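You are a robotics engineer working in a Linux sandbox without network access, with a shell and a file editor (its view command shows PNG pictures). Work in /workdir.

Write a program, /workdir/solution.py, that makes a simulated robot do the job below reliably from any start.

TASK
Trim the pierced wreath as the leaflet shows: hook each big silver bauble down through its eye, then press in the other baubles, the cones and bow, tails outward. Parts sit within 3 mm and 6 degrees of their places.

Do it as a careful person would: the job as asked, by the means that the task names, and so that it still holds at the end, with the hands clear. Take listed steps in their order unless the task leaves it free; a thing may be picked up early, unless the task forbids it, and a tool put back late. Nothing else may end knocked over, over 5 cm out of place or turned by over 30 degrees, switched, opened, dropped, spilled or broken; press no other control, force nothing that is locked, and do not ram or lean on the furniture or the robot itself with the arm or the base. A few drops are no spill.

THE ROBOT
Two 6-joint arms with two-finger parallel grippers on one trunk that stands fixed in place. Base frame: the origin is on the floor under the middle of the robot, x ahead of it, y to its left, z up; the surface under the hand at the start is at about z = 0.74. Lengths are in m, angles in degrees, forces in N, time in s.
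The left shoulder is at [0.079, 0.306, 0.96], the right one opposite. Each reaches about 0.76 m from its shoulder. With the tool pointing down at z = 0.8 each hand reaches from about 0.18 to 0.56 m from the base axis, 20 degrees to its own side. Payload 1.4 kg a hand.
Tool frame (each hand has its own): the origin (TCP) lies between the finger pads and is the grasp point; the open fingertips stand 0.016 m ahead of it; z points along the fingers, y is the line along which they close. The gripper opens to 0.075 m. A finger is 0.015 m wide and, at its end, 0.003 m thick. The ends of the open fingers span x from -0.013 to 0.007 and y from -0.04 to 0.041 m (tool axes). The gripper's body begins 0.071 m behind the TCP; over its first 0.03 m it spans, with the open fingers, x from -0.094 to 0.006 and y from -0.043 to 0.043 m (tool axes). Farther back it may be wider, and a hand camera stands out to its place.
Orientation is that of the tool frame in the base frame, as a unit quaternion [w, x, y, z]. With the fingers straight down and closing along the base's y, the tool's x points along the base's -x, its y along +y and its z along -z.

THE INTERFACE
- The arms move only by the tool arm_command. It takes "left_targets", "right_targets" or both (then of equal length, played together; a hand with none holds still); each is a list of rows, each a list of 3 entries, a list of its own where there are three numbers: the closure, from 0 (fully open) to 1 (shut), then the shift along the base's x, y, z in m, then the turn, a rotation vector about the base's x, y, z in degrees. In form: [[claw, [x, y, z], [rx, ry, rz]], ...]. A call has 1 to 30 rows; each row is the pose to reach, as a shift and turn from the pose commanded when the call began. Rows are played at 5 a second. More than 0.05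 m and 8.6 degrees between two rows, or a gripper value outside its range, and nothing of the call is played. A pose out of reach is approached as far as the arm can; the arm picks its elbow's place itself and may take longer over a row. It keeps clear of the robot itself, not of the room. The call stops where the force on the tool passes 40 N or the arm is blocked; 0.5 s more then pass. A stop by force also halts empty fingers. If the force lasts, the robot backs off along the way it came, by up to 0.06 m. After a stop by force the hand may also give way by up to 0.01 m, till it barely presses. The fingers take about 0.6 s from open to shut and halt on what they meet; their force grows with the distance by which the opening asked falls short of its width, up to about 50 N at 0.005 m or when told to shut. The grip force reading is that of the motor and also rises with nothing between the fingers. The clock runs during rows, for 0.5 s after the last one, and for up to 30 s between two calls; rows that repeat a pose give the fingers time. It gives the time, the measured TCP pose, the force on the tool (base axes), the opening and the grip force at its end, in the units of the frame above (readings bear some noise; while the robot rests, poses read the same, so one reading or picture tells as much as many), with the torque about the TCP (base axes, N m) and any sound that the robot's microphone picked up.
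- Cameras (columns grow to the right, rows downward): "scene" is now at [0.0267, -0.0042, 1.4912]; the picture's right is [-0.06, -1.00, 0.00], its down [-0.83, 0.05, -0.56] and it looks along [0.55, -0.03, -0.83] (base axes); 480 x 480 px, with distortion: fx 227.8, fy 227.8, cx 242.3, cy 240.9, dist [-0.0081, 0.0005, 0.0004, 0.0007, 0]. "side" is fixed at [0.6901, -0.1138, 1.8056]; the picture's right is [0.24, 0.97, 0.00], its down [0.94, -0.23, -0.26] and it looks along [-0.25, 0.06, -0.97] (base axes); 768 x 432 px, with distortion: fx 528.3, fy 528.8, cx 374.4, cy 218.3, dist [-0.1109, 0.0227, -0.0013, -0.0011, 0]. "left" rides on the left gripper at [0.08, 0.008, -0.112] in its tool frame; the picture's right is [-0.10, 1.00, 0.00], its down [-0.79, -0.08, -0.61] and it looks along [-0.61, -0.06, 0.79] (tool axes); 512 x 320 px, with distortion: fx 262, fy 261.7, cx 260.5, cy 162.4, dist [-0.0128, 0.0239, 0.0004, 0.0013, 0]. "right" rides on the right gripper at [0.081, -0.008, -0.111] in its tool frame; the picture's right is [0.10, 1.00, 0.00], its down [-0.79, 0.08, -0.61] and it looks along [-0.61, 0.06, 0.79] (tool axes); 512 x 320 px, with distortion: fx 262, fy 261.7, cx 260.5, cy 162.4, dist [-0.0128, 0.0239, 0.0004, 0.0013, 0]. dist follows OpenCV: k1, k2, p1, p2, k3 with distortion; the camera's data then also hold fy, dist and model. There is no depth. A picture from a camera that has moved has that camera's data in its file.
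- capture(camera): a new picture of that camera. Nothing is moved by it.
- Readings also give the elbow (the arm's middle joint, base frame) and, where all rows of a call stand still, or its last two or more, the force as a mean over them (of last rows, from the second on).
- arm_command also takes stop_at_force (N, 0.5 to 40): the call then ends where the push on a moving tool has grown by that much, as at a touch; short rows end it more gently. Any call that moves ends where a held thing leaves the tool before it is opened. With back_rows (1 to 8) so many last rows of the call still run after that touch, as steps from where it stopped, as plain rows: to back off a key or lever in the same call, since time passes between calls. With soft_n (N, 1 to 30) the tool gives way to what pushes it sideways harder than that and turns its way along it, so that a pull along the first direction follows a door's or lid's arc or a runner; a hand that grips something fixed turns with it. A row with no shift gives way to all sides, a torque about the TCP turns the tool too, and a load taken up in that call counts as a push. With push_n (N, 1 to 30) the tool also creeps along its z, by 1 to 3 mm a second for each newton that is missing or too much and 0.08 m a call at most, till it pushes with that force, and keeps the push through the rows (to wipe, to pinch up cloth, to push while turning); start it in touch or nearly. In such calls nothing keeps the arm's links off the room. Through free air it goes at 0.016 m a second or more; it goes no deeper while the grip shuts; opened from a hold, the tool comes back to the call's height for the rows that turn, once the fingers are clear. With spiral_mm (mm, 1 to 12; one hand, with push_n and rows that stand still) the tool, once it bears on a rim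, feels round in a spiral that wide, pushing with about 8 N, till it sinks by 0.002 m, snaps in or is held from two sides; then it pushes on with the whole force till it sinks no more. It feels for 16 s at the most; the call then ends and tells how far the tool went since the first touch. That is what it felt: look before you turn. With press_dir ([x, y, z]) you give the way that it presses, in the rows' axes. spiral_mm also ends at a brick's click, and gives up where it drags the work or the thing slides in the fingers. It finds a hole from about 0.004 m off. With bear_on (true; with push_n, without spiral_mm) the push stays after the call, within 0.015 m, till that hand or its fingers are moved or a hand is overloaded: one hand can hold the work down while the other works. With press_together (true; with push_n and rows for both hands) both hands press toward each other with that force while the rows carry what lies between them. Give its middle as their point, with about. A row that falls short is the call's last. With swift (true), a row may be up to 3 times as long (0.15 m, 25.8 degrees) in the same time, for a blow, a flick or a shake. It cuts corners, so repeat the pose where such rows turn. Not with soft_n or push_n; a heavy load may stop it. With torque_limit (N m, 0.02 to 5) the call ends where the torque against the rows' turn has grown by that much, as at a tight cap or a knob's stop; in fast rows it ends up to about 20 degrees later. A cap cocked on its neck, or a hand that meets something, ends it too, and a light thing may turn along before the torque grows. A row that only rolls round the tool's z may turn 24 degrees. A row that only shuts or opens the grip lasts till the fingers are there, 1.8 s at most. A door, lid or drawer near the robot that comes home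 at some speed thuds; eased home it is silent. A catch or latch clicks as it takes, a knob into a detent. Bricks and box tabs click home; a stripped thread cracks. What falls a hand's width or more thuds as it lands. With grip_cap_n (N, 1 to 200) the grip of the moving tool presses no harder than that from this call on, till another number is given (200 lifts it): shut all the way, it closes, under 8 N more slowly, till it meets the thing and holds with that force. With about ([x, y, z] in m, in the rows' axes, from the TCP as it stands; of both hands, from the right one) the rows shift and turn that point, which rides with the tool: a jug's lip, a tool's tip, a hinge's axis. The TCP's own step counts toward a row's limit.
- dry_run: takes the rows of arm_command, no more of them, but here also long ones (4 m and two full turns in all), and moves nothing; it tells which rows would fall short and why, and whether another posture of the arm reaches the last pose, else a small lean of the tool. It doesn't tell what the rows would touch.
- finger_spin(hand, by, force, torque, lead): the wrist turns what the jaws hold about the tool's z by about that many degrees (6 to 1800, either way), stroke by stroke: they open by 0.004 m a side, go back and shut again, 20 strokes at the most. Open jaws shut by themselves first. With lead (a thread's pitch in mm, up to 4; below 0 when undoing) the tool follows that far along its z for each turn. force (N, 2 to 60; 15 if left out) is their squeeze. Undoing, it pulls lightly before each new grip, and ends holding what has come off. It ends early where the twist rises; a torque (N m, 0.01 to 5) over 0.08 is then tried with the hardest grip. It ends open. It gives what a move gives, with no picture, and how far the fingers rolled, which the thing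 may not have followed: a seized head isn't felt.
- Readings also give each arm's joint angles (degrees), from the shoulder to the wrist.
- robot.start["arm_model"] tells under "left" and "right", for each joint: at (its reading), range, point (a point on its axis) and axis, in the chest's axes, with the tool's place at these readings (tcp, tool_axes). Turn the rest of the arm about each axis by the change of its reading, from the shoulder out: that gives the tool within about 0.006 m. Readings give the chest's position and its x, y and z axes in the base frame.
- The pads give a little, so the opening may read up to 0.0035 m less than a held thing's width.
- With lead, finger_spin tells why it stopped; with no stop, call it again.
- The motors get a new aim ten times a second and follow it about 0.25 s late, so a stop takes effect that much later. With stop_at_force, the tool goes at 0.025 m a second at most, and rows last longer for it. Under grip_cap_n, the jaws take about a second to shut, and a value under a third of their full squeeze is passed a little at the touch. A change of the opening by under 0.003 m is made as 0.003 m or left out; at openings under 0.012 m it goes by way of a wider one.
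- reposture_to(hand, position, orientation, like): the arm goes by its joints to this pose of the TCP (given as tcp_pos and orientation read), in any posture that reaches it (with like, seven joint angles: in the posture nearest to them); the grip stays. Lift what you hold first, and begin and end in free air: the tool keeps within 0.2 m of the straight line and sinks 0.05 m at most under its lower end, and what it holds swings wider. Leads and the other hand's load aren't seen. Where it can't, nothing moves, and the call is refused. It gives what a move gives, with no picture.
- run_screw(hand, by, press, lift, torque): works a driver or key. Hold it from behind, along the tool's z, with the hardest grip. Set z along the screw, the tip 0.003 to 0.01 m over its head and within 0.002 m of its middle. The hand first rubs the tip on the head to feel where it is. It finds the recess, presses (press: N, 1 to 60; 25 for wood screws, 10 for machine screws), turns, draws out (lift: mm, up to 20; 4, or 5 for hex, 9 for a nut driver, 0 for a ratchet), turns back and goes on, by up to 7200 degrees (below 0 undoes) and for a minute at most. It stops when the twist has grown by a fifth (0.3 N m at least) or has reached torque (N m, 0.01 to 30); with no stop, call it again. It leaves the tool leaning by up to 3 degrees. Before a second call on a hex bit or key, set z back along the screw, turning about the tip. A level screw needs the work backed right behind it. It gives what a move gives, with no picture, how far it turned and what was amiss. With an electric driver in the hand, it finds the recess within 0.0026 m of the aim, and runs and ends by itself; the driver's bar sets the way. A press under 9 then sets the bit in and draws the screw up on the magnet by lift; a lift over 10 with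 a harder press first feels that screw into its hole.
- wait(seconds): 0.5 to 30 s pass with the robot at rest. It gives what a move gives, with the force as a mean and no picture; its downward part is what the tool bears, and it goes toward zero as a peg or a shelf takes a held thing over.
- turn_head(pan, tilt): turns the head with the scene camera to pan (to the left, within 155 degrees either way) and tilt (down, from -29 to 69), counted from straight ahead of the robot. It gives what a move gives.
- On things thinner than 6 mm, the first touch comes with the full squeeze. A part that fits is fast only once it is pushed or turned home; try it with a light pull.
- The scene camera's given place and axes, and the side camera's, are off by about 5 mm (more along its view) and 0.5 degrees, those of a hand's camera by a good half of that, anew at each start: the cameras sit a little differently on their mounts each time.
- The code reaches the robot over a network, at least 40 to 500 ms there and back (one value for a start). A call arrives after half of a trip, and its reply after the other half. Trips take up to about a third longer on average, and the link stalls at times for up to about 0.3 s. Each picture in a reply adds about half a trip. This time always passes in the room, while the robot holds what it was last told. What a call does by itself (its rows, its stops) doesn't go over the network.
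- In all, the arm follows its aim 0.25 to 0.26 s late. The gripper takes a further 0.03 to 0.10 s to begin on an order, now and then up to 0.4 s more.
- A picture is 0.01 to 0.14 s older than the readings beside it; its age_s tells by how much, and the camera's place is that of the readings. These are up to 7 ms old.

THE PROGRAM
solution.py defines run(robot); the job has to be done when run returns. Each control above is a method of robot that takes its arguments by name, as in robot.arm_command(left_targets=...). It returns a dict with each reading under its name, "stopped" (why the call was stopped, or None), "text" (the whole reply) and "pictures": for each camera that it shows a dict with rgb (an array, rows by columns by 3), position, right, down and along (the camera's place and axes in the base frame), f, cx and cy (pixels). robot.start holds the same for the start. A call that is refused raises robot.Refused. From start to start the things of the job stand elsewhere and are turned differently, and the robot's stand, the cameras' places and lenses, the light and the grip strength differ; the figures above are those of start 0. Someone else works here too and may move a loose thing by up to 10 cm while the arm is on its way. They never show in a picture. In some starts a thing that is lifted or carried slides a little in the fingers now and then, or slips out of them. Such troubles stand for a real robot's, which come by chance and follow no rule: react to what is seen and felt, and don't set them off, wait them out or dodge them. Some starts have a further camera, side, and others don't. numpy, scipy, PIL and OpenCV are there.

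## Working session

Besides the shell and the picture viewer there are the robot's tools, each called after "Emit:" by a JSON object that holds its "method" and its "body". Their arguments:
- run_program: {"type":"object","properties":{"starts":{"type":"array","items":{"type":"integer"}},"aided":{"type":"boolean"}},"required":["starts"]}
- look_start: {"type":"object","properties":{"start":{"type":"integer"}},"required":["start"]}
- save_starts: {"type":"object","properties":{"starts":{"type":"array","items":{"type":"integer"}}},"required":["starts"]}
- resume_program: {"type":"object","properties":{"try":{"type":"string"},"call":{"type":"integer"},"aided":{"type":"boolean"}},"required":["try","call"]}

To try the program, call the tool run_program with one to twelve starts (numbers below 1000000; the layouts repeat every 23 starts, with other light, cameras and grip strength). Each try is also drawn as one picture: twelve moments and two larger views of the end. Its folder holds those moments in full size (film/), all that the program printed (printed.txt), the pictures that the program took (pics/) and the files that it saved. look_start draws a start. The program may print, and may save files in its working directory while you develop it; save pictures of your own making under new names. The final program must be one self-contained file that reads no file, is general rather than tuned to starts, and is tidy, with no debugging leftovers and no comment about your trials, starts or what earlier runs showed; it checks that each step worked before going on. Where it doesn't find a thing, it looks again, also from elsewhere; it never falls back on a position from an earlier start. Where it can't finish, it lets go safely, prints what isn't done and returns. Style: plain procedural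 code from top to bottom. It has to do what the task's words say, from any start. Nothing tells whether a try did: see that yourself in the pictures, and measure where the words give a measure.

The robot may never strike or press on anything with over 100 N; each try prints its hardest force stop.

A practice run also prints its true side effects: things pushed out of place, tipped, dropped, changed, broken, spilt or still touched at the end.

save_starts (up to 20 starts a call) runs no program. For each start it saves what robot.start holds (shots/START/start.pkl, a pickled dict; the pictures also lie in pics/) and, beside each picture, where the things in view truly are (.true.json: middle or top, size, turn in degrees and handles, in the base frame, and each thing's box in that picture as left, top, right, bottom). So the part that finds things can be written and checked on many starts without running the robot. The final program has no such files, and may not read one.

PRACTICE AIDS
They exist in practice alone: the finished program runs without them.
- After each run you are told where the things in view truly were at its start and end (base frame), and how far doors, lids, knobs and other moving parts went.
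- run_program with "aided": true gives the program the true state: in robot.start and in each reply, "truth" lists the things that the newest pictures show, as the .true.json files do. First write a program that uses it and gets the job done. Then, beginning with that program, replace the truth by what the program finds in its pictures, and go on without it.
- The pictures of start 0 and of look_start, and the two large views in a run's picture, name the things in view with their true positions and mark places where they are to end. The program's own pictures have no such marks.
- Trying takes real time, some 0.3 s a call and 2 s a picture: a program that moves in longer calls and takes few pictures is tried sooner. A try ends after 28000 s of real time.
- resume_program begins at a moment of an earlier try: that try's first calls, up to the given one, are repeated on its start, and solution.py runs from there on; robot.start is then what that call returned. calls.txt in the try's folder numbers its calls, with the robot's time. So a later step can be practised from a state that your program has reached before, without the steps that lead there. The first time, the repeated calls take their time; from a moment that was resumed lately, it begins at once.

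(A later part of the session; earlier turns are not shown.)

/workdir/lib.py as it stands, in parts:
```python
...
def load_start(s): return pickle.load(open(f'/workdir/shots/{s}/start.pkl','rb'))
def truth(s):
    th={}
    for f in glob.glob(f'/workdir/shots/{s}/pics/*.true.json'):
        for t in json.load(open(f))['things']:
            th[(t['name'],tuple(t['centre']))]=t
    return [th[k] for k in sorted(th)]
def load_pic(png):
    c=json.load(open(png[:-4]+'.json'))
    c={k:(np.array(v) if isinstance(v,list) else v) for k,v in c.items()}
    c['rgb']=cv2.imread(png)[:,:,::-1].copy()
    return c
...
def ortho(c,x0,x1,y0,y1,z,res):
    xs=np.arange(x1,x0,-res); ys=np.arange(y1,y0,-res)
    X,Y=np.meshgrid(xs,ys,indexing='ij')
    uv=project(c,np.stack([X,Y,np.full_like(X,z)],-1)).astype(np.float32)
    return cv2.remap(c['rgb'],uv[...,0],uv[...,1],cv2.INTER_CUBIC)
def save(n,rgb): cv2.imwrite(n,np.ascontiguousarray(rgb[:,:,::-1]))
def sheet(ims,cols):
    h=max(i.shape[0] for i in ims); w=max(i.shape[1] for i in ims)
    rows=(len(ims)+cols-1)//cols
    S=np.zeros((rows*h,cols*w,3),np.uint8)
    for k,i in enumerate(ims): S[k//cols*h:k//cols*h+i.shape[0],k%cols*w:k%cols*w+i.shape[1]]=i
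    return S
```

View /workdir/v/a.png

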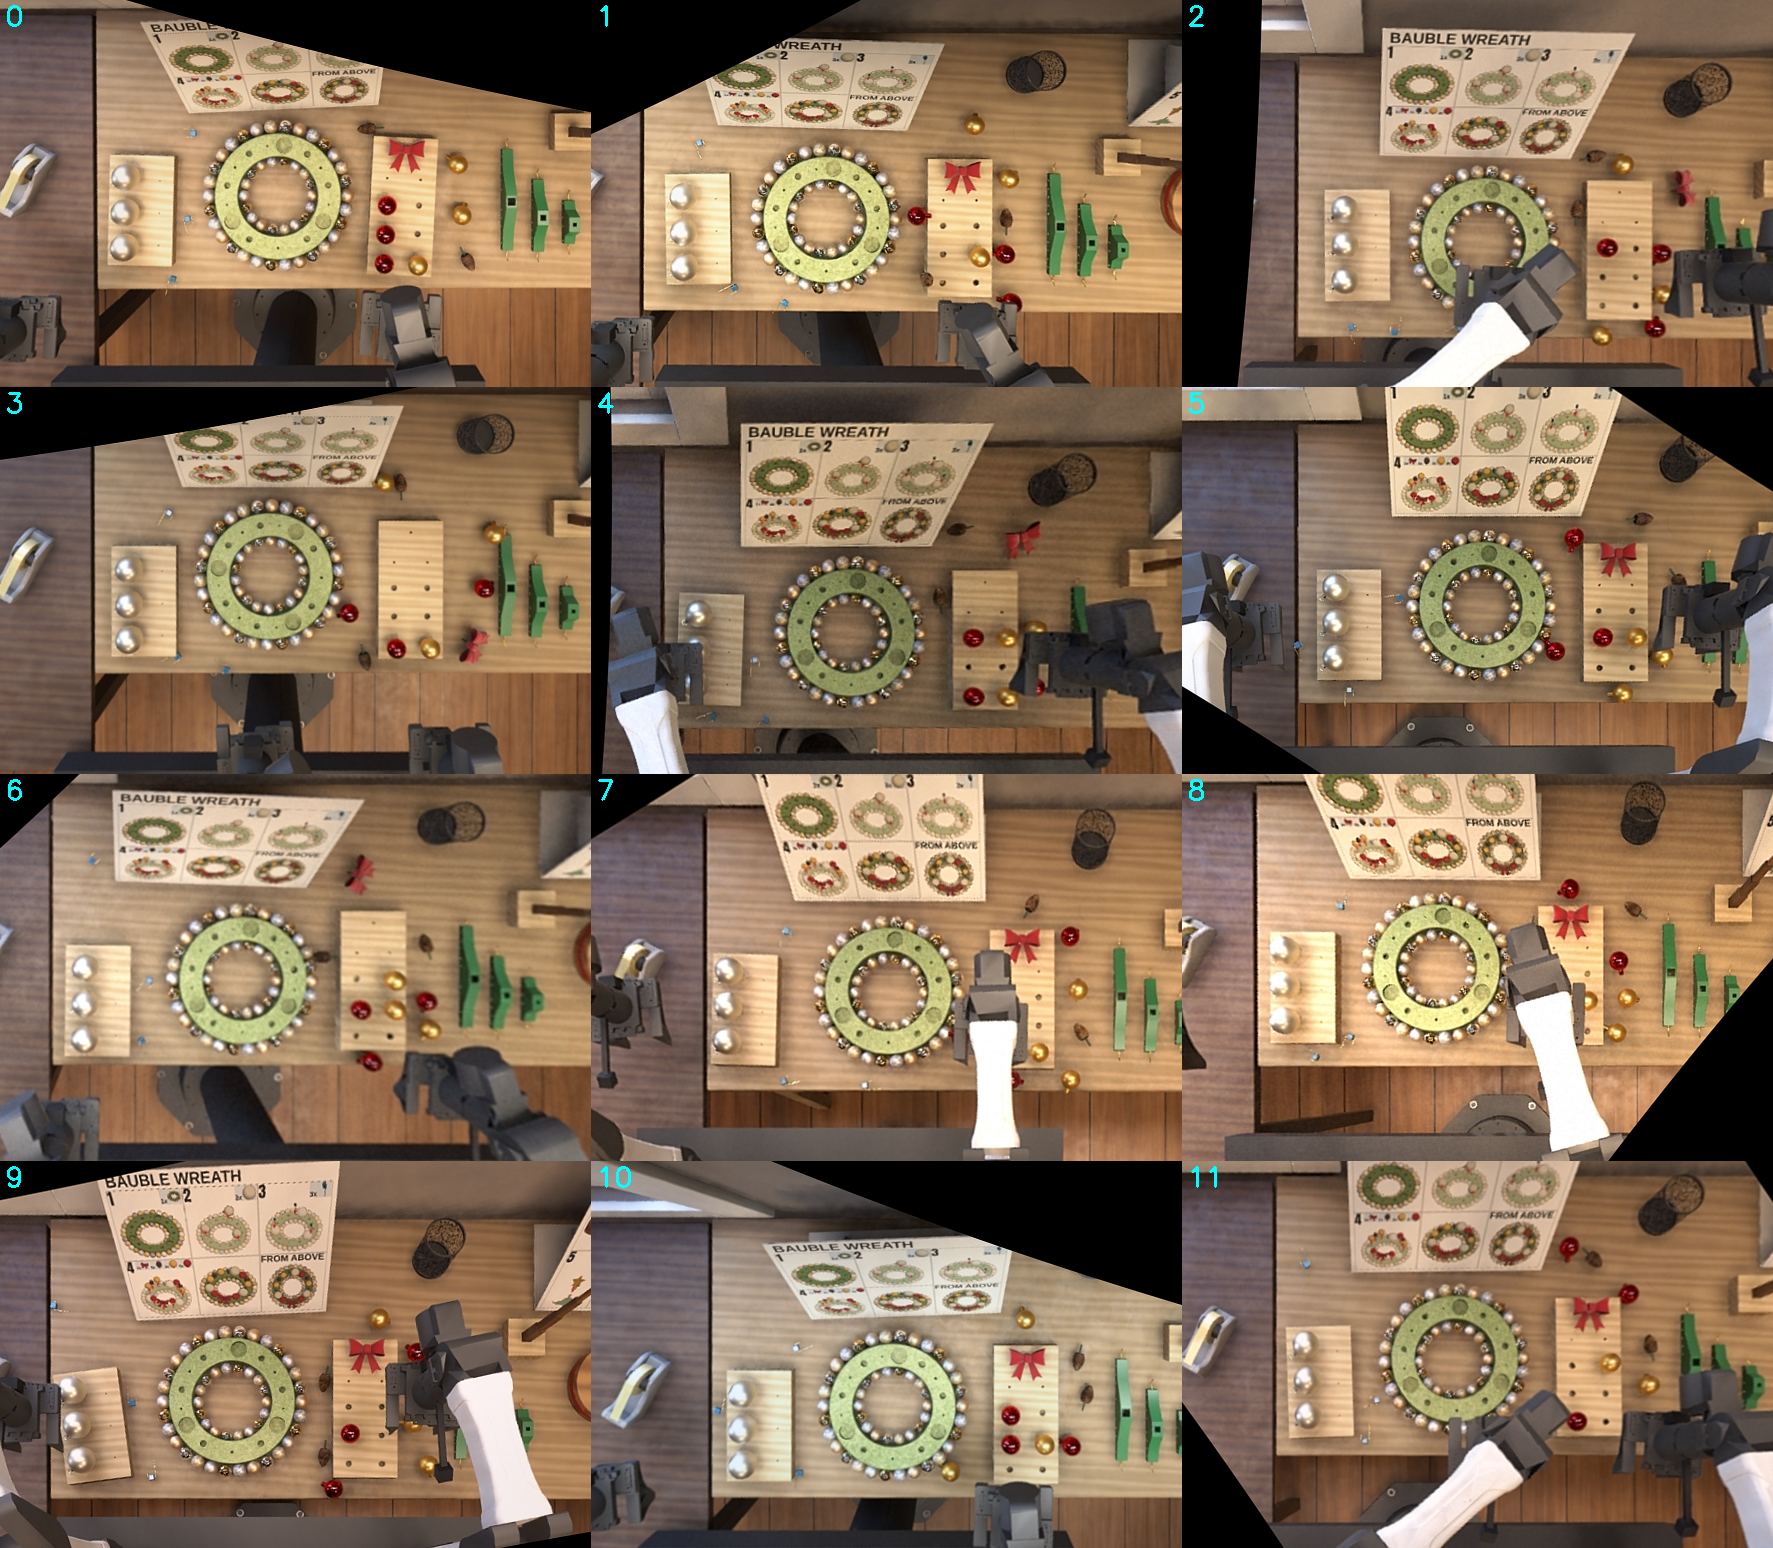

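View /workdir/v/b.png

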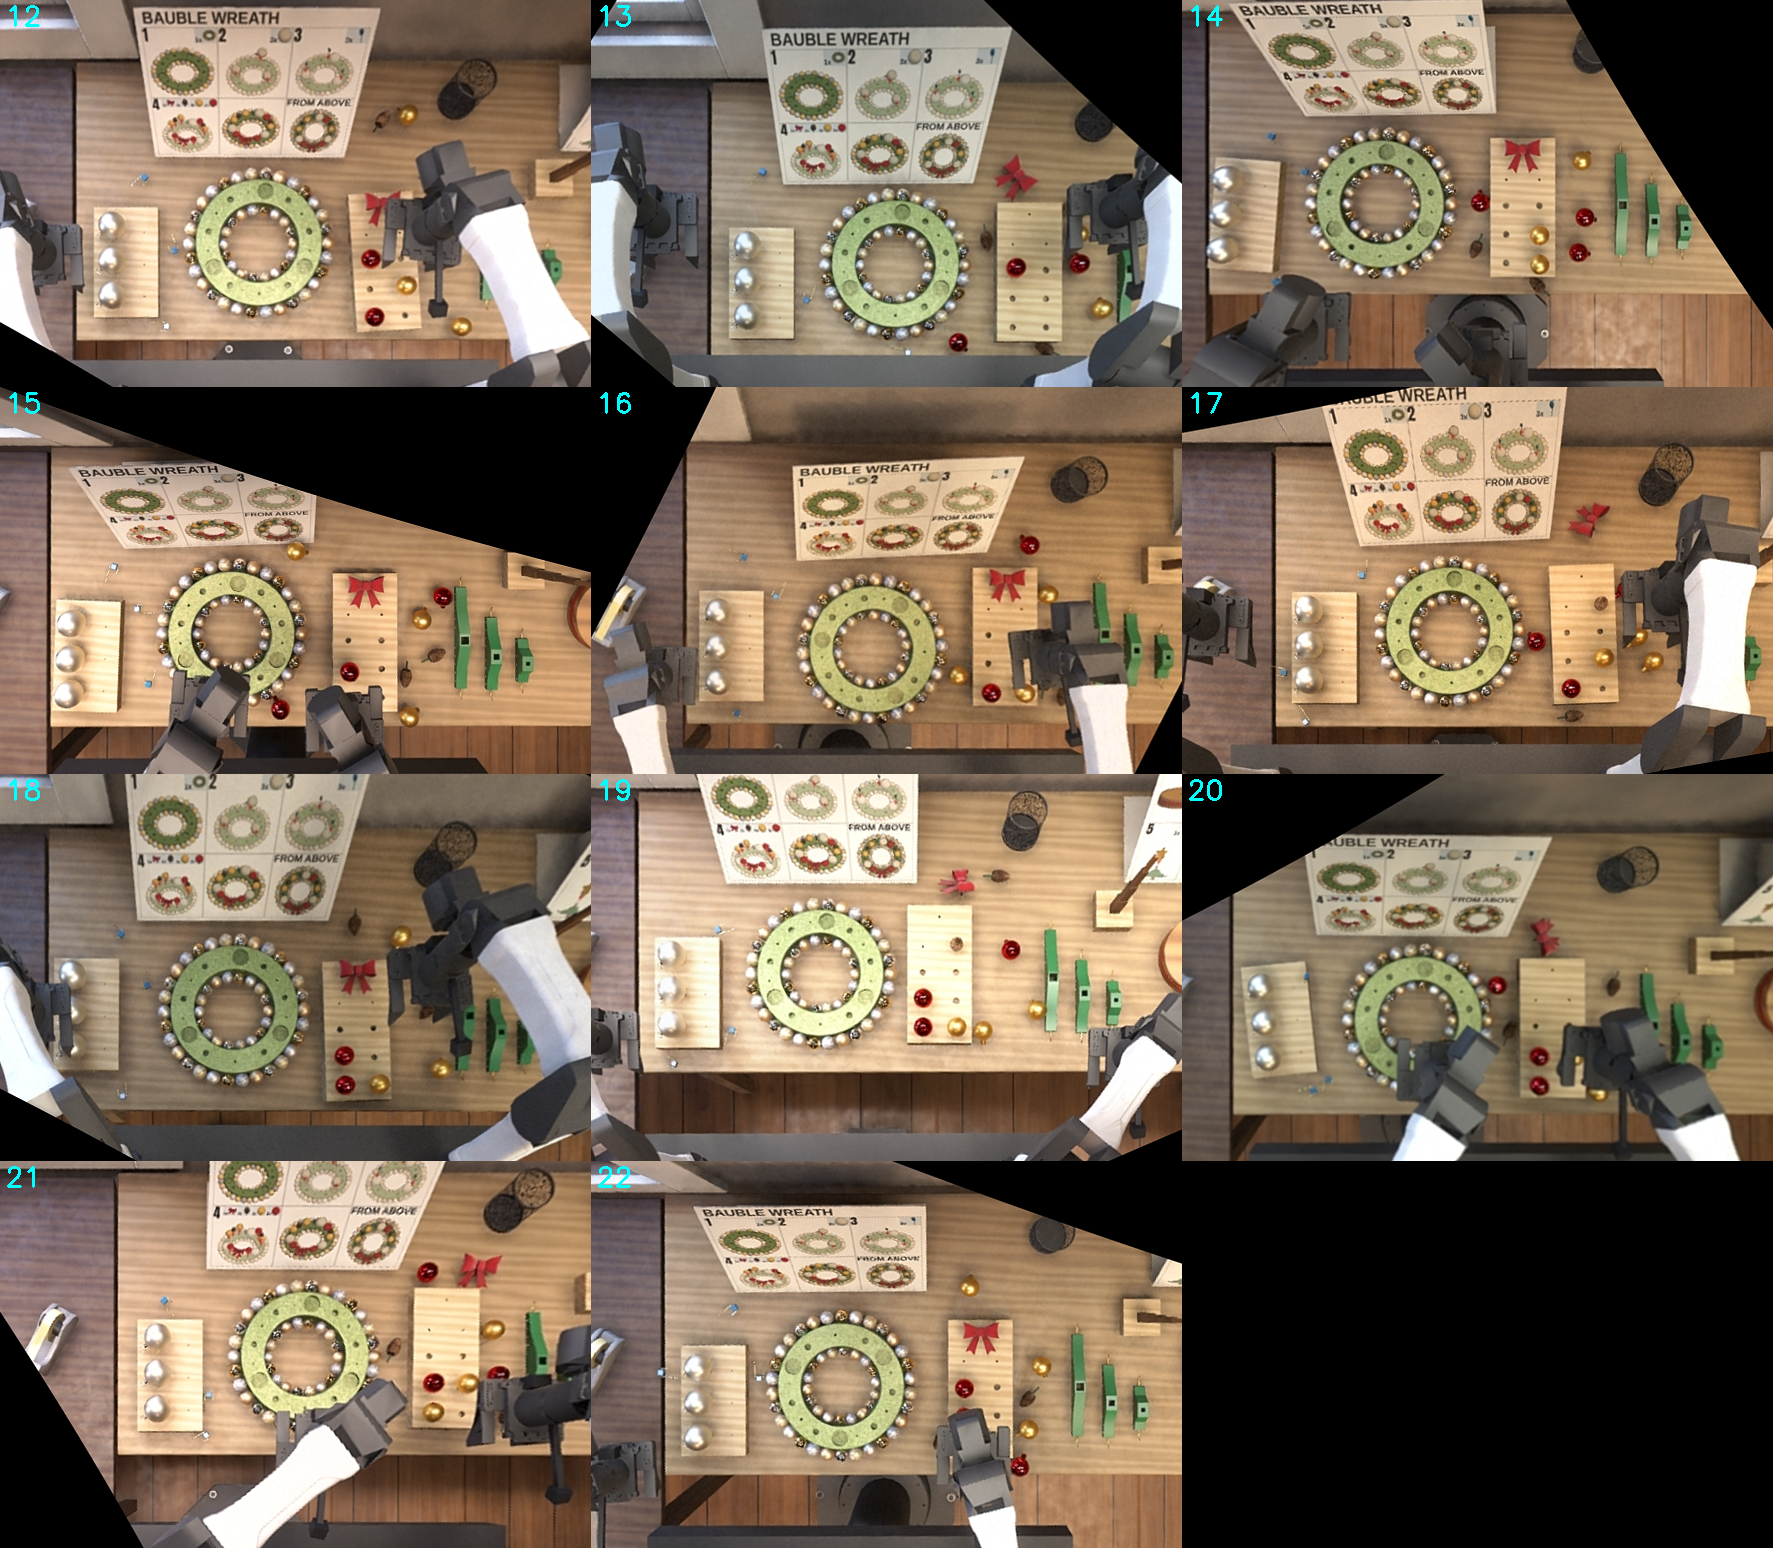

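```bash
cd /workdir; cat > solution.py <<'E'
import numpy as np, os, time
from scipy.spatial.transform import Rotation as Rot
DOWN=np.diag([-1.,1,-1])
def pose(r,h):
    q=r[h+'_orientation']; return np.array(r[h+'_tcp_pos']),Rot.from_quat([q[1],q[2],q[3],q[0]]).as_matrix()
def run(robot):
    print(os.getcwd(),os.listdir('.'),os.path.exists('/workdir/lib.py'),os.cpu_count())
    print([a for a in dir(robot) if not a.startswith('_')])
    print(robot.start.get('truth'))
    cmd={h:pose(robot.start,h) for h in('left','right')}
    def go(h,p,R,c=0):
        p0,R0=cmd[h]; d=np.array(p)-p0; w=Rot.from_matrix(R@R0.T).as_rotvec(degrees=True)
        n=int(max(np.linalg.norm(d)/0.04,np.linalg.norm(w)/8,1))+1
        rows=[[c,list(d*k/n),list(w*k/n)] for k in range(1,n+1)]
        t=time.time()
        r=robot.arm_command(**{h+'_targets':rows}); cmd[h]=(np.array(p),R)
        print('GO',p,time.time()-t,list(r.keys()),list(r.get('pictures',{})));print(r['text'])
        return r
    def tilt(yaw,t): return Rot.from_euler('ZY',[yaw,-t],degrees=True).as_matrix()@DOWN
    go('left',[0.5,0.2,1.0],tilt(-10,45))
    for p in ([0.62,0.13,0.97],[0.62,-0.0,0.97],[0.64,0.13,0.85],[0.64,0.0,0.85]):
        go('left',p,tilt(-10,45))
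        t=time.time();r=robot.capture(camera='left');print(time.time()-t,r['text'],list(r))
    go('left',[0.4,0.35,1.0],tilt(0,0))
    go('right',[0.5,-0.2,1.0],tilt(0,45))
    for p in ([0.62,-0.15,0.97],[0.65,-0.15,0.85]):
        go('right',p,tilt(0,45))
        r=robot.capture(camera='right')
    go('right',[0.4,-0.3,1.0],tilt(0,0))
E
```

```text
(no output)
```

Emit:
{"method": "run_program", "body": {"starts": [0], "aided": true}}

```text
start 0: the program ran to its end; ended at 20 s after 16 calls; force stops 0; side effects: none; picture: runs/004_start0/film.png
truly, at the start (base frame, m): pierced wreath middle [0.517, -0.013, 0.756], turned -90.0 degrees; big eyed bauble middle [0.408, 0.32, 0.786], turned -151.0 degrees; big eyed bauble middle [0.483, 0.318, 0.786], turned -151.0 degrees; big eyed bauble middle [0.558, 0.316, 0.786], turned -151.0 degrees; beaded wreath hook middle [0.449, 0.187, 0.744], turned 105.0 degrees; capless red bauble middle [0.376, -0.241, 0.782], turned -93.0 degrees; capless gold bauble middle [0.372, -0.312, 0.782], turned -93.0 degrees; beaded wreath hook middle [0.655, 0.193, 0.744], turned -2.0 degrees; capless red bauble middle [0.438, -0.244, 0.782], turned -93.0 degrees; capless gold bauble middle [0.477, -0.416, 0.758], turned -30.0 degrees; beaded wreath hook middle [0.314, 0.227, 0.744], turned 78.0 degrees; capless red bauble middle [0.5, -0.247, 0.782], turned -93.0 degrees; capless gold bauble middle [0.587, -0.402, 0.758], turned 52.0 degrees; stemmed pine cone middle [0.375, -0.427, 0.753], turned -61.0 degrees; stemmed pine cone middle [0.663, -0.216, 0.753], turned -175.0 degrees; velvet bow middle [0.603, -0.289, 0.77], turned -93.0 degrees
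truly, at the end (base frame, m): pierced wreath middle [0.517, -0.013, 0.756], turned -90.0 degrees; big eyed bauble middle [0.408, 0.32, 0.786], turned -151.0 degrees; big eyed bauble middle [0.483, 0.318, 0.786], turned -151.0 degrees; big eyed bauble middle [0.558, 0.316, 0.786], turned -151.0 degrees; beaded wreath hook middle [0.449, 0.187, 0.744], turned 105.0 degrees; capless red bauble middle [0.376, -0.241, 0.782], turned -93.0 degrees; capless gold bauble middle [0.372, -0.312, 0.782], turned -93.0 degrees; beaded wreath hook middle [0.655, 0.193, 0.744], turned -2.0 degrees; capless red bauble middle [0.438, -0.244, 0.782], turned -93.0 degrees; capless gold bauble middle [0.477, -0.416, 0.758], turned -30.0 degrees; beaded wreath hook middle [0.314, 0.227, 0.744], turned 78.0 degrees; capless red bauble middle [0.5, -0.247, 0.782], turned -93.0 degrees; capless gold bauble middle [0.587, -0.402, 0.758], turned 52.0 degrees; stemmed pine cone middle [0.375, -0.427, 0.753], turned -61.0 degrees; stemmed pine cone middle [0.663, -0.216, 0.753], turned -175.0 degrees; velvet bow middle [0.603, -0.289, 0.77], turned -93.0 degrees
ft_finger_gap', 'left_grasp_force', 'left_joint angles', 'left_elbow', 'right_tcp_pos', 'right_orientation', 'right_wrist_force', 'right_ft_torque', 'right_finger_gap', 'right_grasp_force', 'right_joint angles', 'right_elbow', "right joints allow a turn about the tool's z of", 'chest position', 'chest axes', 'head pan, tilt', 'truth', 'pictures'] []
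clock: 17.2
left_tcp_pos: [0.3974, 0.3703, 0.9871]
left_orientation: [-0.011, -0.003, 1.0, -0.003]
left_wrist_force: [-1.7, -0.4, -3.5]
left_ft_torque: [0.04, -0.01, 0.05]
left_finger_gap: 0.0751
left_grasp_force: 0.1
left_joint angles: [-10.6, 27.9, 0.0, 68.4, 85.1, 89.8, -10.1]
left_elbow: [0.2011, 0.3261, 1.1928]
right_tcp_pos: [0.6439, -0.1481, 0.8599]
right_orientation: [0.379, -0.003, 0.926, 0.001]
right_wrist_force: [1.3, 0.7, 2.1]
right_ft_torque: [-0.02, 0.1, 0.03]
right_finger_gap: 0.0751
right_grasp_force: 0.1
right_joint angles: [16.9, 51.2, 0.0, 66.8, 18.7, 101.5, 11.9]
right_elbow: [0.2761, -0.2341, 1.125]
right joints allow a turn about the tool's z of: [100.0, -130.0]
chest position: [-0.0001, 0.0002, 0.96]
chest axes: [[1.0, 0.0, 0.0], [0.0, 1.0, 0.0], [0.0, 0.0, 1.0]]
head pan, tilt: [-3.3, 56.2]
GO [0.4, -0.3, 1.0] 0.9665217399597168 ['stopped', 'text', 'clock', 'left_tcp_pos', 'left_orientation', 'left_wrist_force', 'left_ft_torque', 'left_finger_gap', 'left_grasp_force', 'left_joint angles', 'left_elbow', 'right_tcp_pos', 'right_orientation', 'right_wrist_force', 'right_ft_torque', 'right_finger_gap', 'right_grasp_force', 'right_joint angles', 'right_elbow', "right joints allow a turn about the tool's z of", 'chest position', 'chest axes', 'head pan, tilt', 'truth', 'pictures'] []
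clock: 19.8
left_tcp_pos: [0.3975, 0.3704, 0.9875]
left_orientation: [-0.011, -0.003, 1.0, -0.003]
left_wrist_force: [-0.5, 0.7, -4.0]
left_ft_torque: [-0.01, -0.07, 0.06]
left_finger_gap: 0.0751
left_grasp_force: 0.0
left_joint angles: [-10.6, 27.9, 0.0, 68.3, 85.1, 89.8, -10.2]
left_elbow: [0.2011, 0.3261, 1.1928]
right_tcp_pos: [0.4075, -0.2987, 0.988]
right_orientation: [0.003, 0.01, 1.0, -0.006]
right_wrist_force: [-0.5, 0.9, -2.4]
right_ft_torque: [-0.05, -0.12, -0.09]
right_finger_gap: 0.0751
right_grasp_force: 0.1
right_joint angles: [0.4, 27.1, 0.0, 69.1, 83.5, 90.7, 1.5]
right_elbow: [0.1997, -0.2988, 1.1949]
right joints allow a turn about the tool's z of: [120.0, -120.0]
chest position: [-0.0001, 0.0002, 0.96]
chest axes: [[1.0, 0.0, 0.0], [0.0, 1.0, 0.0], [0.0, 0.0, 1.0]]
head pan, tilt: [-3.3, 56.2]
```

```bash
cd /workdir; ls runs/004_start0 runs/004_start0/*/; head -c 5000 runs/004_start0/printed.txt | cut -c1-1200; grep -A3 -n "^[0-9]\.[0-9]* " runs/004_start0/printed.txt | cut -c1-400 | head -20; cat runs/004_start0/calls.txt | cut -c1-200
```

```text
runs/004_start0:
calls.txt
film
film.png
pics
printed.txt
solution.py

runs/004_start0/film/:
00_0s.png
01_0s.png
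02_5s.png
03_5s.png
04_5s.png
05_12s.png
06_12s.png
07_17s.png
08_17s.png
09_17s.png
10_20s.png
11_20s.png

runs/004_start0/pics/:
000_left.json
000_left.png
000_right.json
000_right.png
000_scene.json
000_scene.png
000_side.json
000_side.png
003_left.json
003_left.png
006_left.json
006_left.png
008_left.json
008_left.png
010_left.json
010_left.png
015_right.json
015_right.png
018_right.json
018_right.png
/workdir/runs/004_start0 ['.link', 'solution.py', 'printed.txt', 'pics'] True 2
['Refused', 'start']
[{'name': 'pierced wreath', 'centre': [0.517, -0.013, 0.756], 'size': [0.333, 0.332, 0.033], 'yaw': -90.0, 'tilt': 0, 'foot_top_z': [0.74, 0.773]}, {'name': 'big eyed bauble', 'centre': [0.408, 0.32, 0.786], 'size': [0.057, 0.057, 0.076], 'yaw': -151.0, 'tilt': 114, 'foot_top_z': [0.745, 0.828]}, {'name': 'big eyed bauble', 'centre': [0.483, 0.318, 0.786], 'size': [0.057, 0.057, 0.076], 'yaw': -151.0, 'tilt': 114, 'foot_top_z': [0.745, 0.828]}, {'name': 'big eyed bauble', 'centre': [0.558, 0.316, 0.786], 'size': [0.057, 0.057, 0.076], 'yaw': -151.0, 'tilt': 114, 'foot_top_z': [0.745, 0.828]}, {'name': 'beaded wreath hook', 'centre': [0.449, 0.187, 0.744], 'size': [0.014, 0.017, 0.044], 'yaw': 105.0, 'tilt': 90, 'foot_top_z': [0.733, 0.755]}, {'name': 'capless red bauble', 'centre': [0.376, -0.241, 0.782], 'size': [0.042, 0.042, 0.053], 'yaw': -93.0, 'tilt': 0, 'foot_top_z': [0.756, 0.809]}, {'name': 'capless gold bauble', 'centre': [0.372, -0.312, 0.782], 'size': [0.042, 0.042, 0.053], 'yaw': -93.0, 'tilt': 0, 'foot_top_z': [0.756, 0.809]}, {'name': 'beaded wreath hook', 'centre': [0.655, 0.193, 0.744], 'size': [0.014, 0.017, 0.044], 'yaw': -2.0, 'tilt': 90, 'foot_top_z': [0.733, 0
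GO [0.5, 0.2, 1.0] 0.8779988288879395 ['stopped', 'text', 'clock', 'left_tcp_pos', 'left_orientation', 'left_wrist_force', 'left_ft_torque', 'left_finger_gap', 'left_grasp_force', 'left_joint angles', 'left_elbow', 'right_tcp_pos', 'right_orientation', 'right_wrist_force', 'right_ft_torque', 'right_finger_gap', 'right_grasp_force', 'right_joint angles', 'right_elbow', "left joints allow a turn about the tool's z of", 'chest position', 'chest axes', 'head pan, tilt', 'truth', 'pictures'] []
clock: 2.2
left_tcp_pos: [0.4853, 0.206, 0.9945]
left_orientation: [0.356, 0.089, 0.93, -0.036]
left_wrist_force: [-5.9, 1.8, -3.3]
left_ft_torque: [0.05, 0.12, -0.09]
left_finger_gap: 0.0751
left_grasp_force: 0.0
left_joint angles: [12.7, 8.0, 0.0, 100.0, 30.2, 91.0, 1.4]
left_elbow: [0.115, 0.288, 1.221]
right_tcp_pos: [0.3198, -0.231, 0.9939]
right_orientation: [0.0, -0.003, 1.0, 0.006]
right_wrist_force: [-1.4, -0.1, -0.4]
right_ft_torque: [0.0, -0.03, 0.0]
right_finger_gap: 0.0751
right_grasp_force: 0.0
right_joint angles: [12.5, 8.4, 0.0, 92.3, 79.1, 89.3, 12.2]
right_elbow: [0.1169, -0.2871, 1.2208]
left joints allow a turn about the tool's z of: [120.0, -120.0]
chest position: [-0.0001, 0.0002, 0.96]
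chest axes: [[1.0, 0.0, 0.0], [0.0, 1.0, 0.0], [0.0, 0.0, 1.0]]
head pan, tilt: [-3.3, 56.2]
GO [0.62, 0.13, 0.97] 0.579880952835083 ['stopped', 'text', 'clock', 'left_tcp_pos', 'left_orientation', 'left_wrist_force', 'left_ft_torque', 'left_finger_gap', 'left_grasp_force', 'left_joint angles', 'left_elbow', 'right_tcp_pos', 'right_orientation', 'right_wrist_force', 'right_ft_torque', 'right_finger_gap', 'right_grasp_force', 'right_joint angles', 'right_elbow', "left joints allow a turn about the tool's z of", 'chest position', 'chest axes', 'head pan, tilt', 'truth', 'pictures'] []
clock: 3.7
left_tcp_pos: [0.6221, 0.1324, 0.979]
left_orientation: [0.397, 0.085, 0.913, -0.04]
left_wrist_force: [-7.1, 2.8, -2.9]
left_ft_torque: [0.01, -0.09, -0.11]
left_finger_gap: 0.0751
left_grasp_force: 0.1
left_joint angles: [17.6, 39.9, 0.0, 60.9, 32.3, 94.8, 4.9]
left_elbow: [0.2411, 0.2431, 1.1621]
right_tcp_pos: [0.3198, -0.2309, 0.9939]
right_orientation: [0.0, -0.003, 1.0, 0.006]
right_wrist_force: [0.4, 0.1, 0.0]
right_ft_torque: [0.03, 0.01, 0.02]
right_finger_gap: 0.0751
right_grasp_force: 0.1
right_joint angles: [12.5, 8.4, 0.0, 92.3, 79.1, 89.3, 12.2]
right_elbow: [0.1169, -0.2871, 1.2208]
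left joints allow a turn about the tool's z of: [120.0, -110.0]
chest
48:0.5602874755859375 taken ['stopped', 'text', 'taken', 'truth', 'pictures']
49-GO [0.62, -0.0, 0.97] 0.5798711776733398 ['stopped', 'text', 'clock', 'left_tcp_pos', 'left_orientation', 'left_wrist_force', 'left_ft_torque', 'left_finger_gap', 'left_grasp_force', 'left_joint angles', 'left_elbow', 'left hand out of reach, approached as far as the arm can', 'right_tcp_pos', 'right_orientation', 'right_wrist_force', 'right_ft_torque', 'right_finger_gap', 'right_grasp_force', 
50-clock: 5.3
51-left_tcp_pos: [0.6219, 0.0183, 0.9739]
--
72:0.6644551753997803 taken ['stopped', 'text', 'taken', 'truth', 'pictures']
73-GO [0.64, 0.13, 0.85] 0.721412181854248 ['stopped', 'text', 'clock', 'left_tcp_pos', 'left_orientation', 'left_wrist_force', 'left_ft_torque', 'left_finger_gap', 'left_grasp_force', 'left_joint angles', 'left_elbow', 'right_tcp_pos', 'right_orientation', 'right_wrist_force', 'right_ft_torque', 'right_finger_gap', 'right_grasp_force', 'right_joint angles', 'right_elbow', "left joints allow a tur
74-clock: 7.2
75-left_tcp_pos: [0.6307, 0.1527, 0.8399]
--
95:0.4863009452819824 taken ['stopped', 'text', 'taken', 'truth', 'pictures']
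96-GO [0.64, 0.0, 0.85] 0.6799452304840088 ['stopped', 'text', 'clock', 'left_tcp_pos', 'left_orientation', 'left_wrist_force', 'left_ft_torque', 'left_finger_gap', 'left_grasp_force', 'left_joint angles', 'left_elbow', 'right_tcp_pos', 'right_orientation', 'right_wrist_force', 'right_ft_torque', 'right_finger_gap', 'right_grasp_force', 'right_joint angles', 'right_elbow', "left joints allow a tur
97-clock: 8.8
98-left_tcp_pos: [0.6452, 0.0176, 0.8639]
--
118:0.4333465099334717 taken ['stopped', 'text', 'taken', 'truth', 'pictures']
119-GO [0.4, 0.35, 1.0] 1.180922269821167 ['stopped', 'text', 'clock', 'left_tcp_pos', 'left_orientation', 'left_wrist_force', 'left_ft_torque', 'left_finger_gap', 'left_grasp_force', 'left_joint angles', 'left_elbow', 'right_tcp_pos', 'right_orientation', 'right_wrist_force', 'right_ft_torque', 'right_finger_gap', 'right_grasp_force', 'right_joint angles', 'right_elbow', "left joints allow a turn
120-clock: 12.1
121-left_tcp_pos: [0.4035, 0.3692, 0.9847]
1 2.2 s arm_command
2 3.7 s arm_command
3 3.8 s capture
4 5.3 s arm_command
5 5.4 s capture
6 7.2 s arm_command
7 7.3 s capture
8 8.8 s arm_command
9 8.9 s capture
10 12.1 s arm_command
11 14.1 s arm_command
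12 15.6 s arm_command
13 15.7 s capture
14 17.2 s arm_command
15 17.3 s capture
16 19.8 s arm_command
```

```bash
cd /workdir; python3 - <<'E'
from lib import *
ims=[]
for n in ['003_left','006_left','015_right','008_left','010_left','018_right']:
    im=load_pic(f'runs/004_start0/pics/{n}.png')['rgb'][::-1,::-1]
    ims.append(cv2.resize(im[60:,76:436],None,fx=1.8,fy=1.8,interpolation=cv2.INTER_CUBIC))
save('v/a.png',sheet(ims,3))
E
grep -n "out of reach" runs/004_start0/printed.txt | grep -v GO | cut -c1-300
```

```text
59:left hand out of reach, approached as far as the arm can: row 4 (row 4: the arm is stretched; short by 0.022 m and 0.0 degrees)
```

View /workdir/v/a.png

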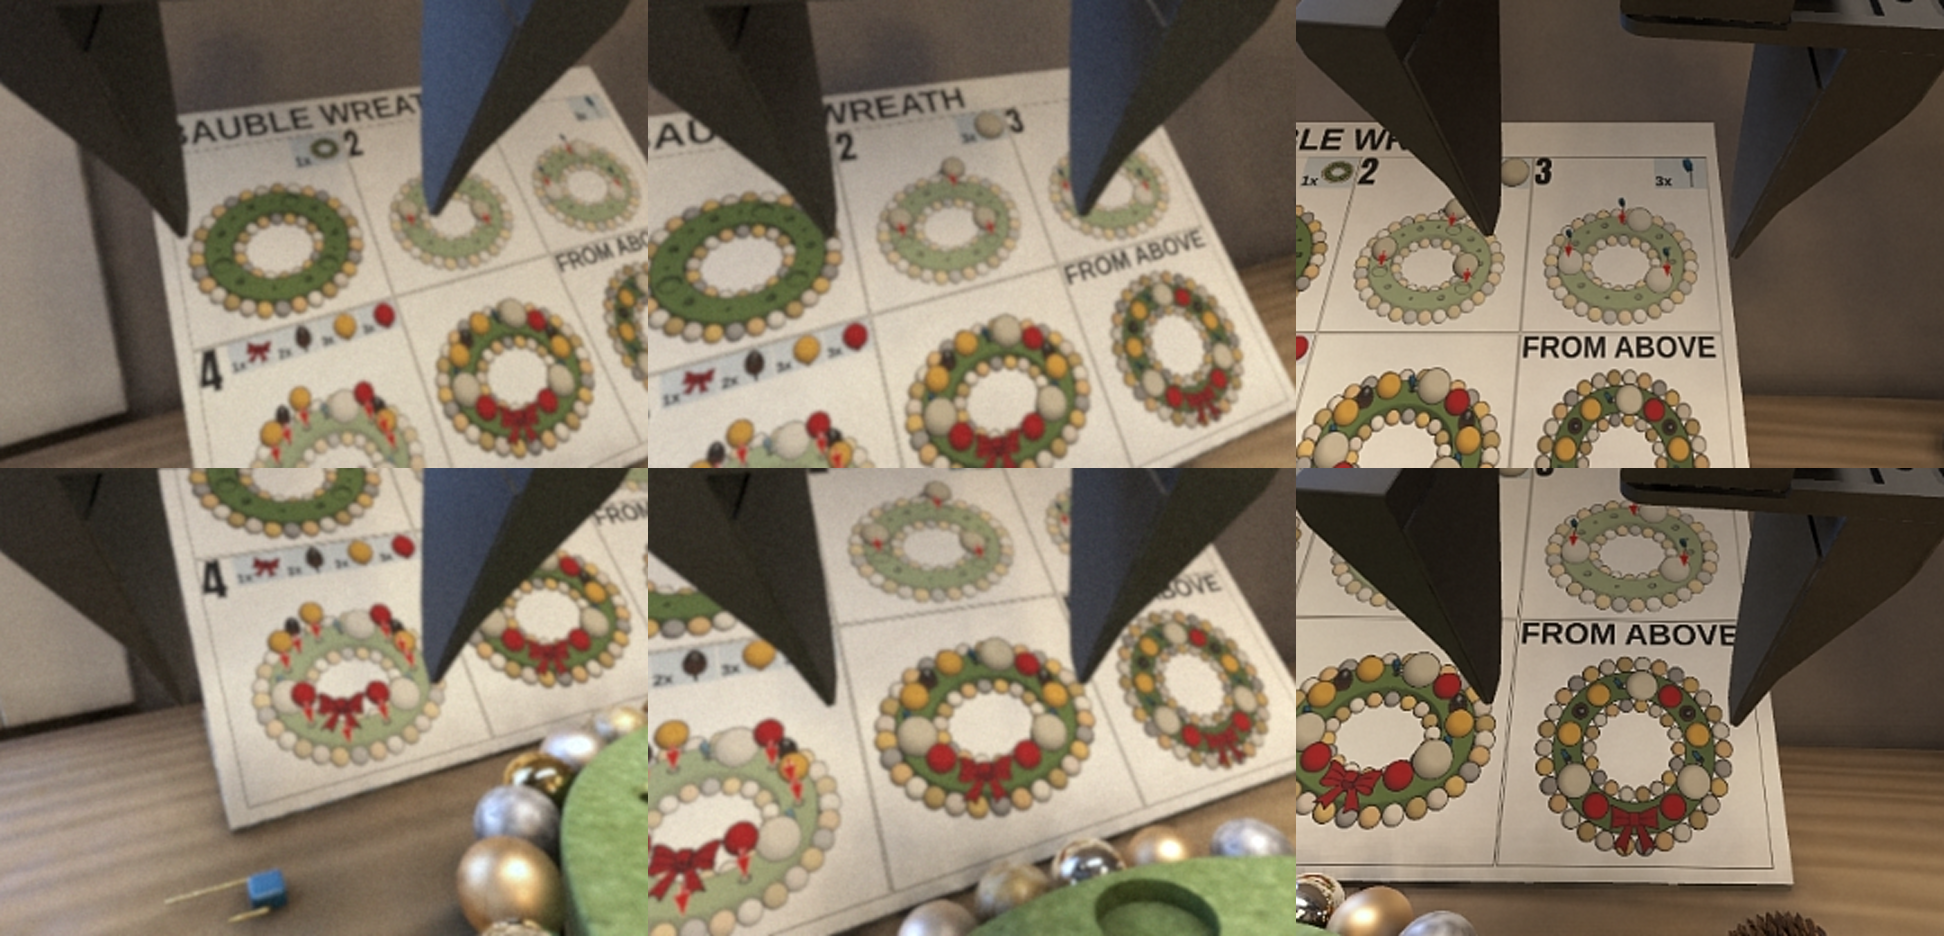

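```bash
cd /workdir; python3 - <<'E'
from lib import *
from scipy.spatial.transform import Rotation as Rot
np.set_printoptions(precision=4,suppress=True,linewidth=160)
for h in('left','right'):
  A=[]
  for s in range(23):
    m=load_start(s)['arm_model'][h]
    P=np.array(m['point']);X=np.array(m['axis']);t=np.array(m['tcp']);R=np.array(m['tool_axes']).T
    q=np.array(m['at']); ref=np.array([0,0,0,90,90,90,0])
    for j in range(7):
        if j==2: continue
        r=Rot.from_rotvec(X[j]/np.linalg.norm(X[j])*np.radians(ref[j]-q[j])).as_matrix()
        p=P[j].copy()
        P[j+1:]=(P[j+1:]-p)@r.T+p; X[j+1:]=X[j+1:]@r.T; t=r@(t-p)+p; R=r@R
    A.append(np.vstack([P,X,t,R]))
  A=np.array(A); print(h); print(np.hstack([A.mean(0),A.std(0)]))
for s in range(23):
    d=load_start(s); o=[]
    for c in('left','right','scene'):
        p=d['pictures'][c]; g=cv2.cvtColor(p['rgb'],cv2.COLOR_RGB2GRAY).astype(np.float32)
        a=cv2.GaussianBlur(g,(0,0),0.7); b=cv2.GaussianBlur(g,(0,0),2)
        ga=np.hypot(cv2.Sobel(a,-1,1,0),cv2.Sobel(a,-1,0,1)); gb=np.hypot(cv2.Sobel(b,-1,1,0),cv2.Sobel(b,-1,0,1))
        o.append('%s sharp %.2f f %.1f c %.1f %.1f mean %d'%(c,np.percentile(ga,99.5)/np.percentile(gb,99.5),p['f'],p['cx'],p['cy'],g.mean()))
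    print(s,o)
E
```

```text
left
[[ 0.06    0.3    -0.0409  0.      0.      0.    ]
 [ 0.08    0.3    -0.      0.      0.      0.    ]
 [ 0.08    0.3    -0.      0.      0.      0.    ]
 [ 0.08    0.3     0.264   0.      0.      0.    ]
 [ 0.325   0.3     0.324   0.      0.      0.    ]
 [ 0.3645  0.3     0.25    0.      0.      0.    ]
 [ 0.325   0.3     0.2147  0.      0.      0.    ]
 [ 0.      0.     -1.      0.      0.      0.    ]
 [ 0.      1.      0.      0.0001  0.      0.    ]
 [ 0.      0.      0.      0.      0.      0.    ]
 [ 0.      1.      0.      0.0001  0.      0.    ]
 [ 0.      1.     -0.      0.0001  0.      0.    ]
 [ 1.     -0.      0.      0.      0.0001  0.0001]
 [-0.      0.      1.      0.0001  0.0001  0.    ]
 [ 0.281   0.3     0.0837  0.      0.      0.    ]
 [-1.      0.      0.      0.      0.0001  0.0001]
 [ 0.      1.     -0.      0.0001  0.      0.0001]
 [-0.     -0.     -1.      0.0001  0.0001  0.    ]]
right
[[ 0.06   -0.3    -0.0409  0.      0.      0.    ]
 [ 0.08   -0.3    -0.      0.      0.      0.    ]
 [ 0.08   -0.3    -0.      0.      0.      0.    ]
 [ 0.08   -0.3     0.264   0.      0.      0.    ]
 [ 0.325  -0.3     0.324   0.      0.      0.    ]
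 [ 0.3645 -0.3     0.25    0.      0.      0.    ]
 [ 0.325  -0.3     0.2147  0.      0.      0.    ]
 [ 0.      0.      1.      0.      0.      0.    ]
 [ 0.      1.      0.      0.0001  0.      0.    ]
 [ 0.      0.      0.      0.      0.      0.    ]
 [ 0.      1.     -0.      0.0001  0.      0.    ]
 [ 0.      1.     -0.      0.0001  0.      0.    ]
 [-1.      0.      0.      0.      0.0001  0.0001]
 [-0.     -0.     -1.      0.0001  0.0001  0.    ]
 [ 0.281  -0.3     0.0837  0.      0.      0.    ]
 [-1.     -0.     -0.      0.      0.0001  0.0001]
 [-0.      1.     -0.      0.0001  0.      0.0001]
 [ 0.      0.     -1.      0.0001  0.0001  0.    ]]
0 ['left sharp 1.59 f 262.0 c 260.5 162.4 mean 114', 'right sharp 2.12 f 262.0 c 260.5 162.4 mean 110', 'scene sharp 2.10 f 227.8 c 242.3 240.9 mean 94']
1 ['left sharp 1.90 f 262.0 c 260.5 162.4 mean 118', 'right sharp 1.82 f 262.0 c 260.5 162.4 mean 132', 'scene sharp 2.02 f 231.8 c 242.3 240.9 mean 111']
2 ['left sharp 1.95 f 262.0 c 260.5 162.4 mean 111', 'right sharp 1.71 f 262.0 c 260.5 162.4 mean 93', 'scene sharp 1.95 f 209.7 c 242.3 240.9 mean 109']
3 ['left sharp 2.03 f 262.0 c 260.5 162.4 mean 126', 'right sharp 1.80 f 262.0 c 260.5 162.4 mean 114', 'scene sharp 1.82 f 244.2 c 242.3 240.9 mean 92']
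4 ['left sharp 1.60 f 262.0 c 260.5 162.4 mean 95', 'right sharp 1.99 f 262.0 c 260.5 162.4 mean 85', 'scene sharp 1.92 f 200.7 c 242.3 240.9 mean 86']
5 ['left sharp 1.77 f 262.0 c 260.5 162.4 mean 94', 'right sharp 1.86 f 262.0 c 260.5 162.4 mean 97', 'scene sharp 1.94 f 231.5 c 242.3 240.9 mean 103']
6 ['left sharp 2.04 f 262.0 c 260.5 162.4 mean 107', 'right sharp 1.75 f 262.0 c 260.5 162.4 mean 102', 'scene sharp 2.04 f 214.8 c 242.3 240.9 mean 89']
7 ['left sharp 1.78 f 262.0 c 260.5 162.4 mean 108', 'right sharp 1.95 f 262.0 c 260.5 162.4 mean 97', 'scene sharp 2.01 f 241.1 c 242.3 240.9 mean 115']
8 ['left sharp 2.04 f 262.0 c 260.5 162.4 mean 147', 'right sharp 1.81 f 262.0 c 260.5 162.4 mean 132', 'scene sharp 2.17 f 232.7 c 242.3 240.9 mean 91']
9 ['left sharp 1.71 f 262.0 c 260.5 162.4 mean 103', 'right sharp 1.66 f 262.0 c 260.5 162.4 mean 121', 'scene sharp 2.11 f 209.7 c 242.3 240.9 mean 104']
10 ['left sharp 1.84 f 262.0 c 260.5 162.4 mean 115', 'right sharp 2.08 f 262.0 c 260.5 162.4 mean 133', 'scene sharp 2.11 f 241.3 c 242.3 240.9 mean 112']
11 ['left sharp 2.04 f 262.0 c 260.5 162.4 mean 108', 'right sharp 1.71 f 262.0 c 260.5 162.4 mean 104', 'scene sharp 2.16 f 196.3 c 242.3 240.9 mean 97']
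12 ['left sharp 1.84 f 262.0 c 260.5 162.4 mean 136', 'right sharp 1.94 f 262.0 c 260.5 162.4 mean 142', 'scene sharp 2.25 f 219.8 c 242.3 240.9 mean 118']
13 ['left sharp 1.66 f 262.0 c 260.5 162.4 mean 128', 'right sharp 1.92 f 262.0 c 260.5 162.4 mean 119', 'scene sharp 1.91 f 200.0 c 242.3 240.9 mean 92']
14 ['left sharp 2.06 f 262.0 c 260.5 162.4 mean 128', 'right sharp 1.87 f 262.0 c 260.5 162.4 mean 94', 'scene sharp 2.00 f 198.7 c 242.3 240.9 mean 101']
15 ['left sharp 1.76 f 262.0 c 260.5 162.4 mean 118', 'right sharp 2.06 f 262.0 c 260.5 162.4 mean 99', 'scene sharp 1.92 f 251.9 c 242.3 240.9 mean 103']
16 ['left sharp 1.93 f 262.0 c 260.5 162.4 mean 121', 'right sharp 1.87 f 262.0 c 260.5 162.4 mean 112', 'scene sharp 1.97 f 190.1 c 242.3 240.9 mean 105']
17 ['left sharp 2.06 f 262.0 c 260.5 162.4 mean 101', 'right sharp 1.92 f 262.0 c 260.5 162.4 mean 107', 'scene sharp 2.02 f 249.1 c 242.3 240.9 mean 101']
18 ['left sharp 1.77 f 262.0 c 260.5 162.4 mean 114', 'right sharp 1.93 f 262.0 c 260.5 162.4 mean 104', 'scene sharp 1.90 f 242.4 c 242.3 240.9 mean 110']
19 ['left sharp 1.88 f 262.0 c 260.5 162.4 mean 130', 'right sharp 1.84 f 262.0 c 260.5 162.4 mean 124', 'scene sharp 2.13 f 194.9 c 242.3 240.9 mean 96']
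20 ['left sharp 2.11 f 262.0 c 260.5 162.4 mean 110', 'right sharp 1.79 f 262.0 c 260.5 162.4 mean 90', 'scene sharp 1.94 f 199.1 c 242.3 240.9 mean 93']
21 ['left sharp 1.87 f 262.0 c 260.5 162.4 mean 116', 'right sharp 1.94 f 262.0 c 260.5 162.4 mean 122', 'scene sharp 2.10 f 234.4 c 242.3 240.9 mean 102']
22 ['left sharp 1.97 f 262.0 c 260.5 162.4 mean 114', 'right sharp 2.15 f 262.0 c 260.5 162.4 mean 125', 'scene sharp 1.90 f 220.4 c 242.3 240.9 mean 113']
```

```bash
cd /workdir; python3 - <<'E'
from lib import *
ims=[]
for s in range(23):
    d=load_start(s); w=[t for t in truth(s) if 'pierced' in t['name']][0]['centre']
    o=ortho(d['pictures']['side'],w[0]+0.18,w[0]+0.36,w[1]-0.27,w[1]+0.12,0.75,0.001)
    cv2.putText(o,str(s),(5,25),0,0.9,(0,255,255),2)
    ims.append(o)
save('v/a.png',sheet(ims,4))
E
```

```text
(no output)
```

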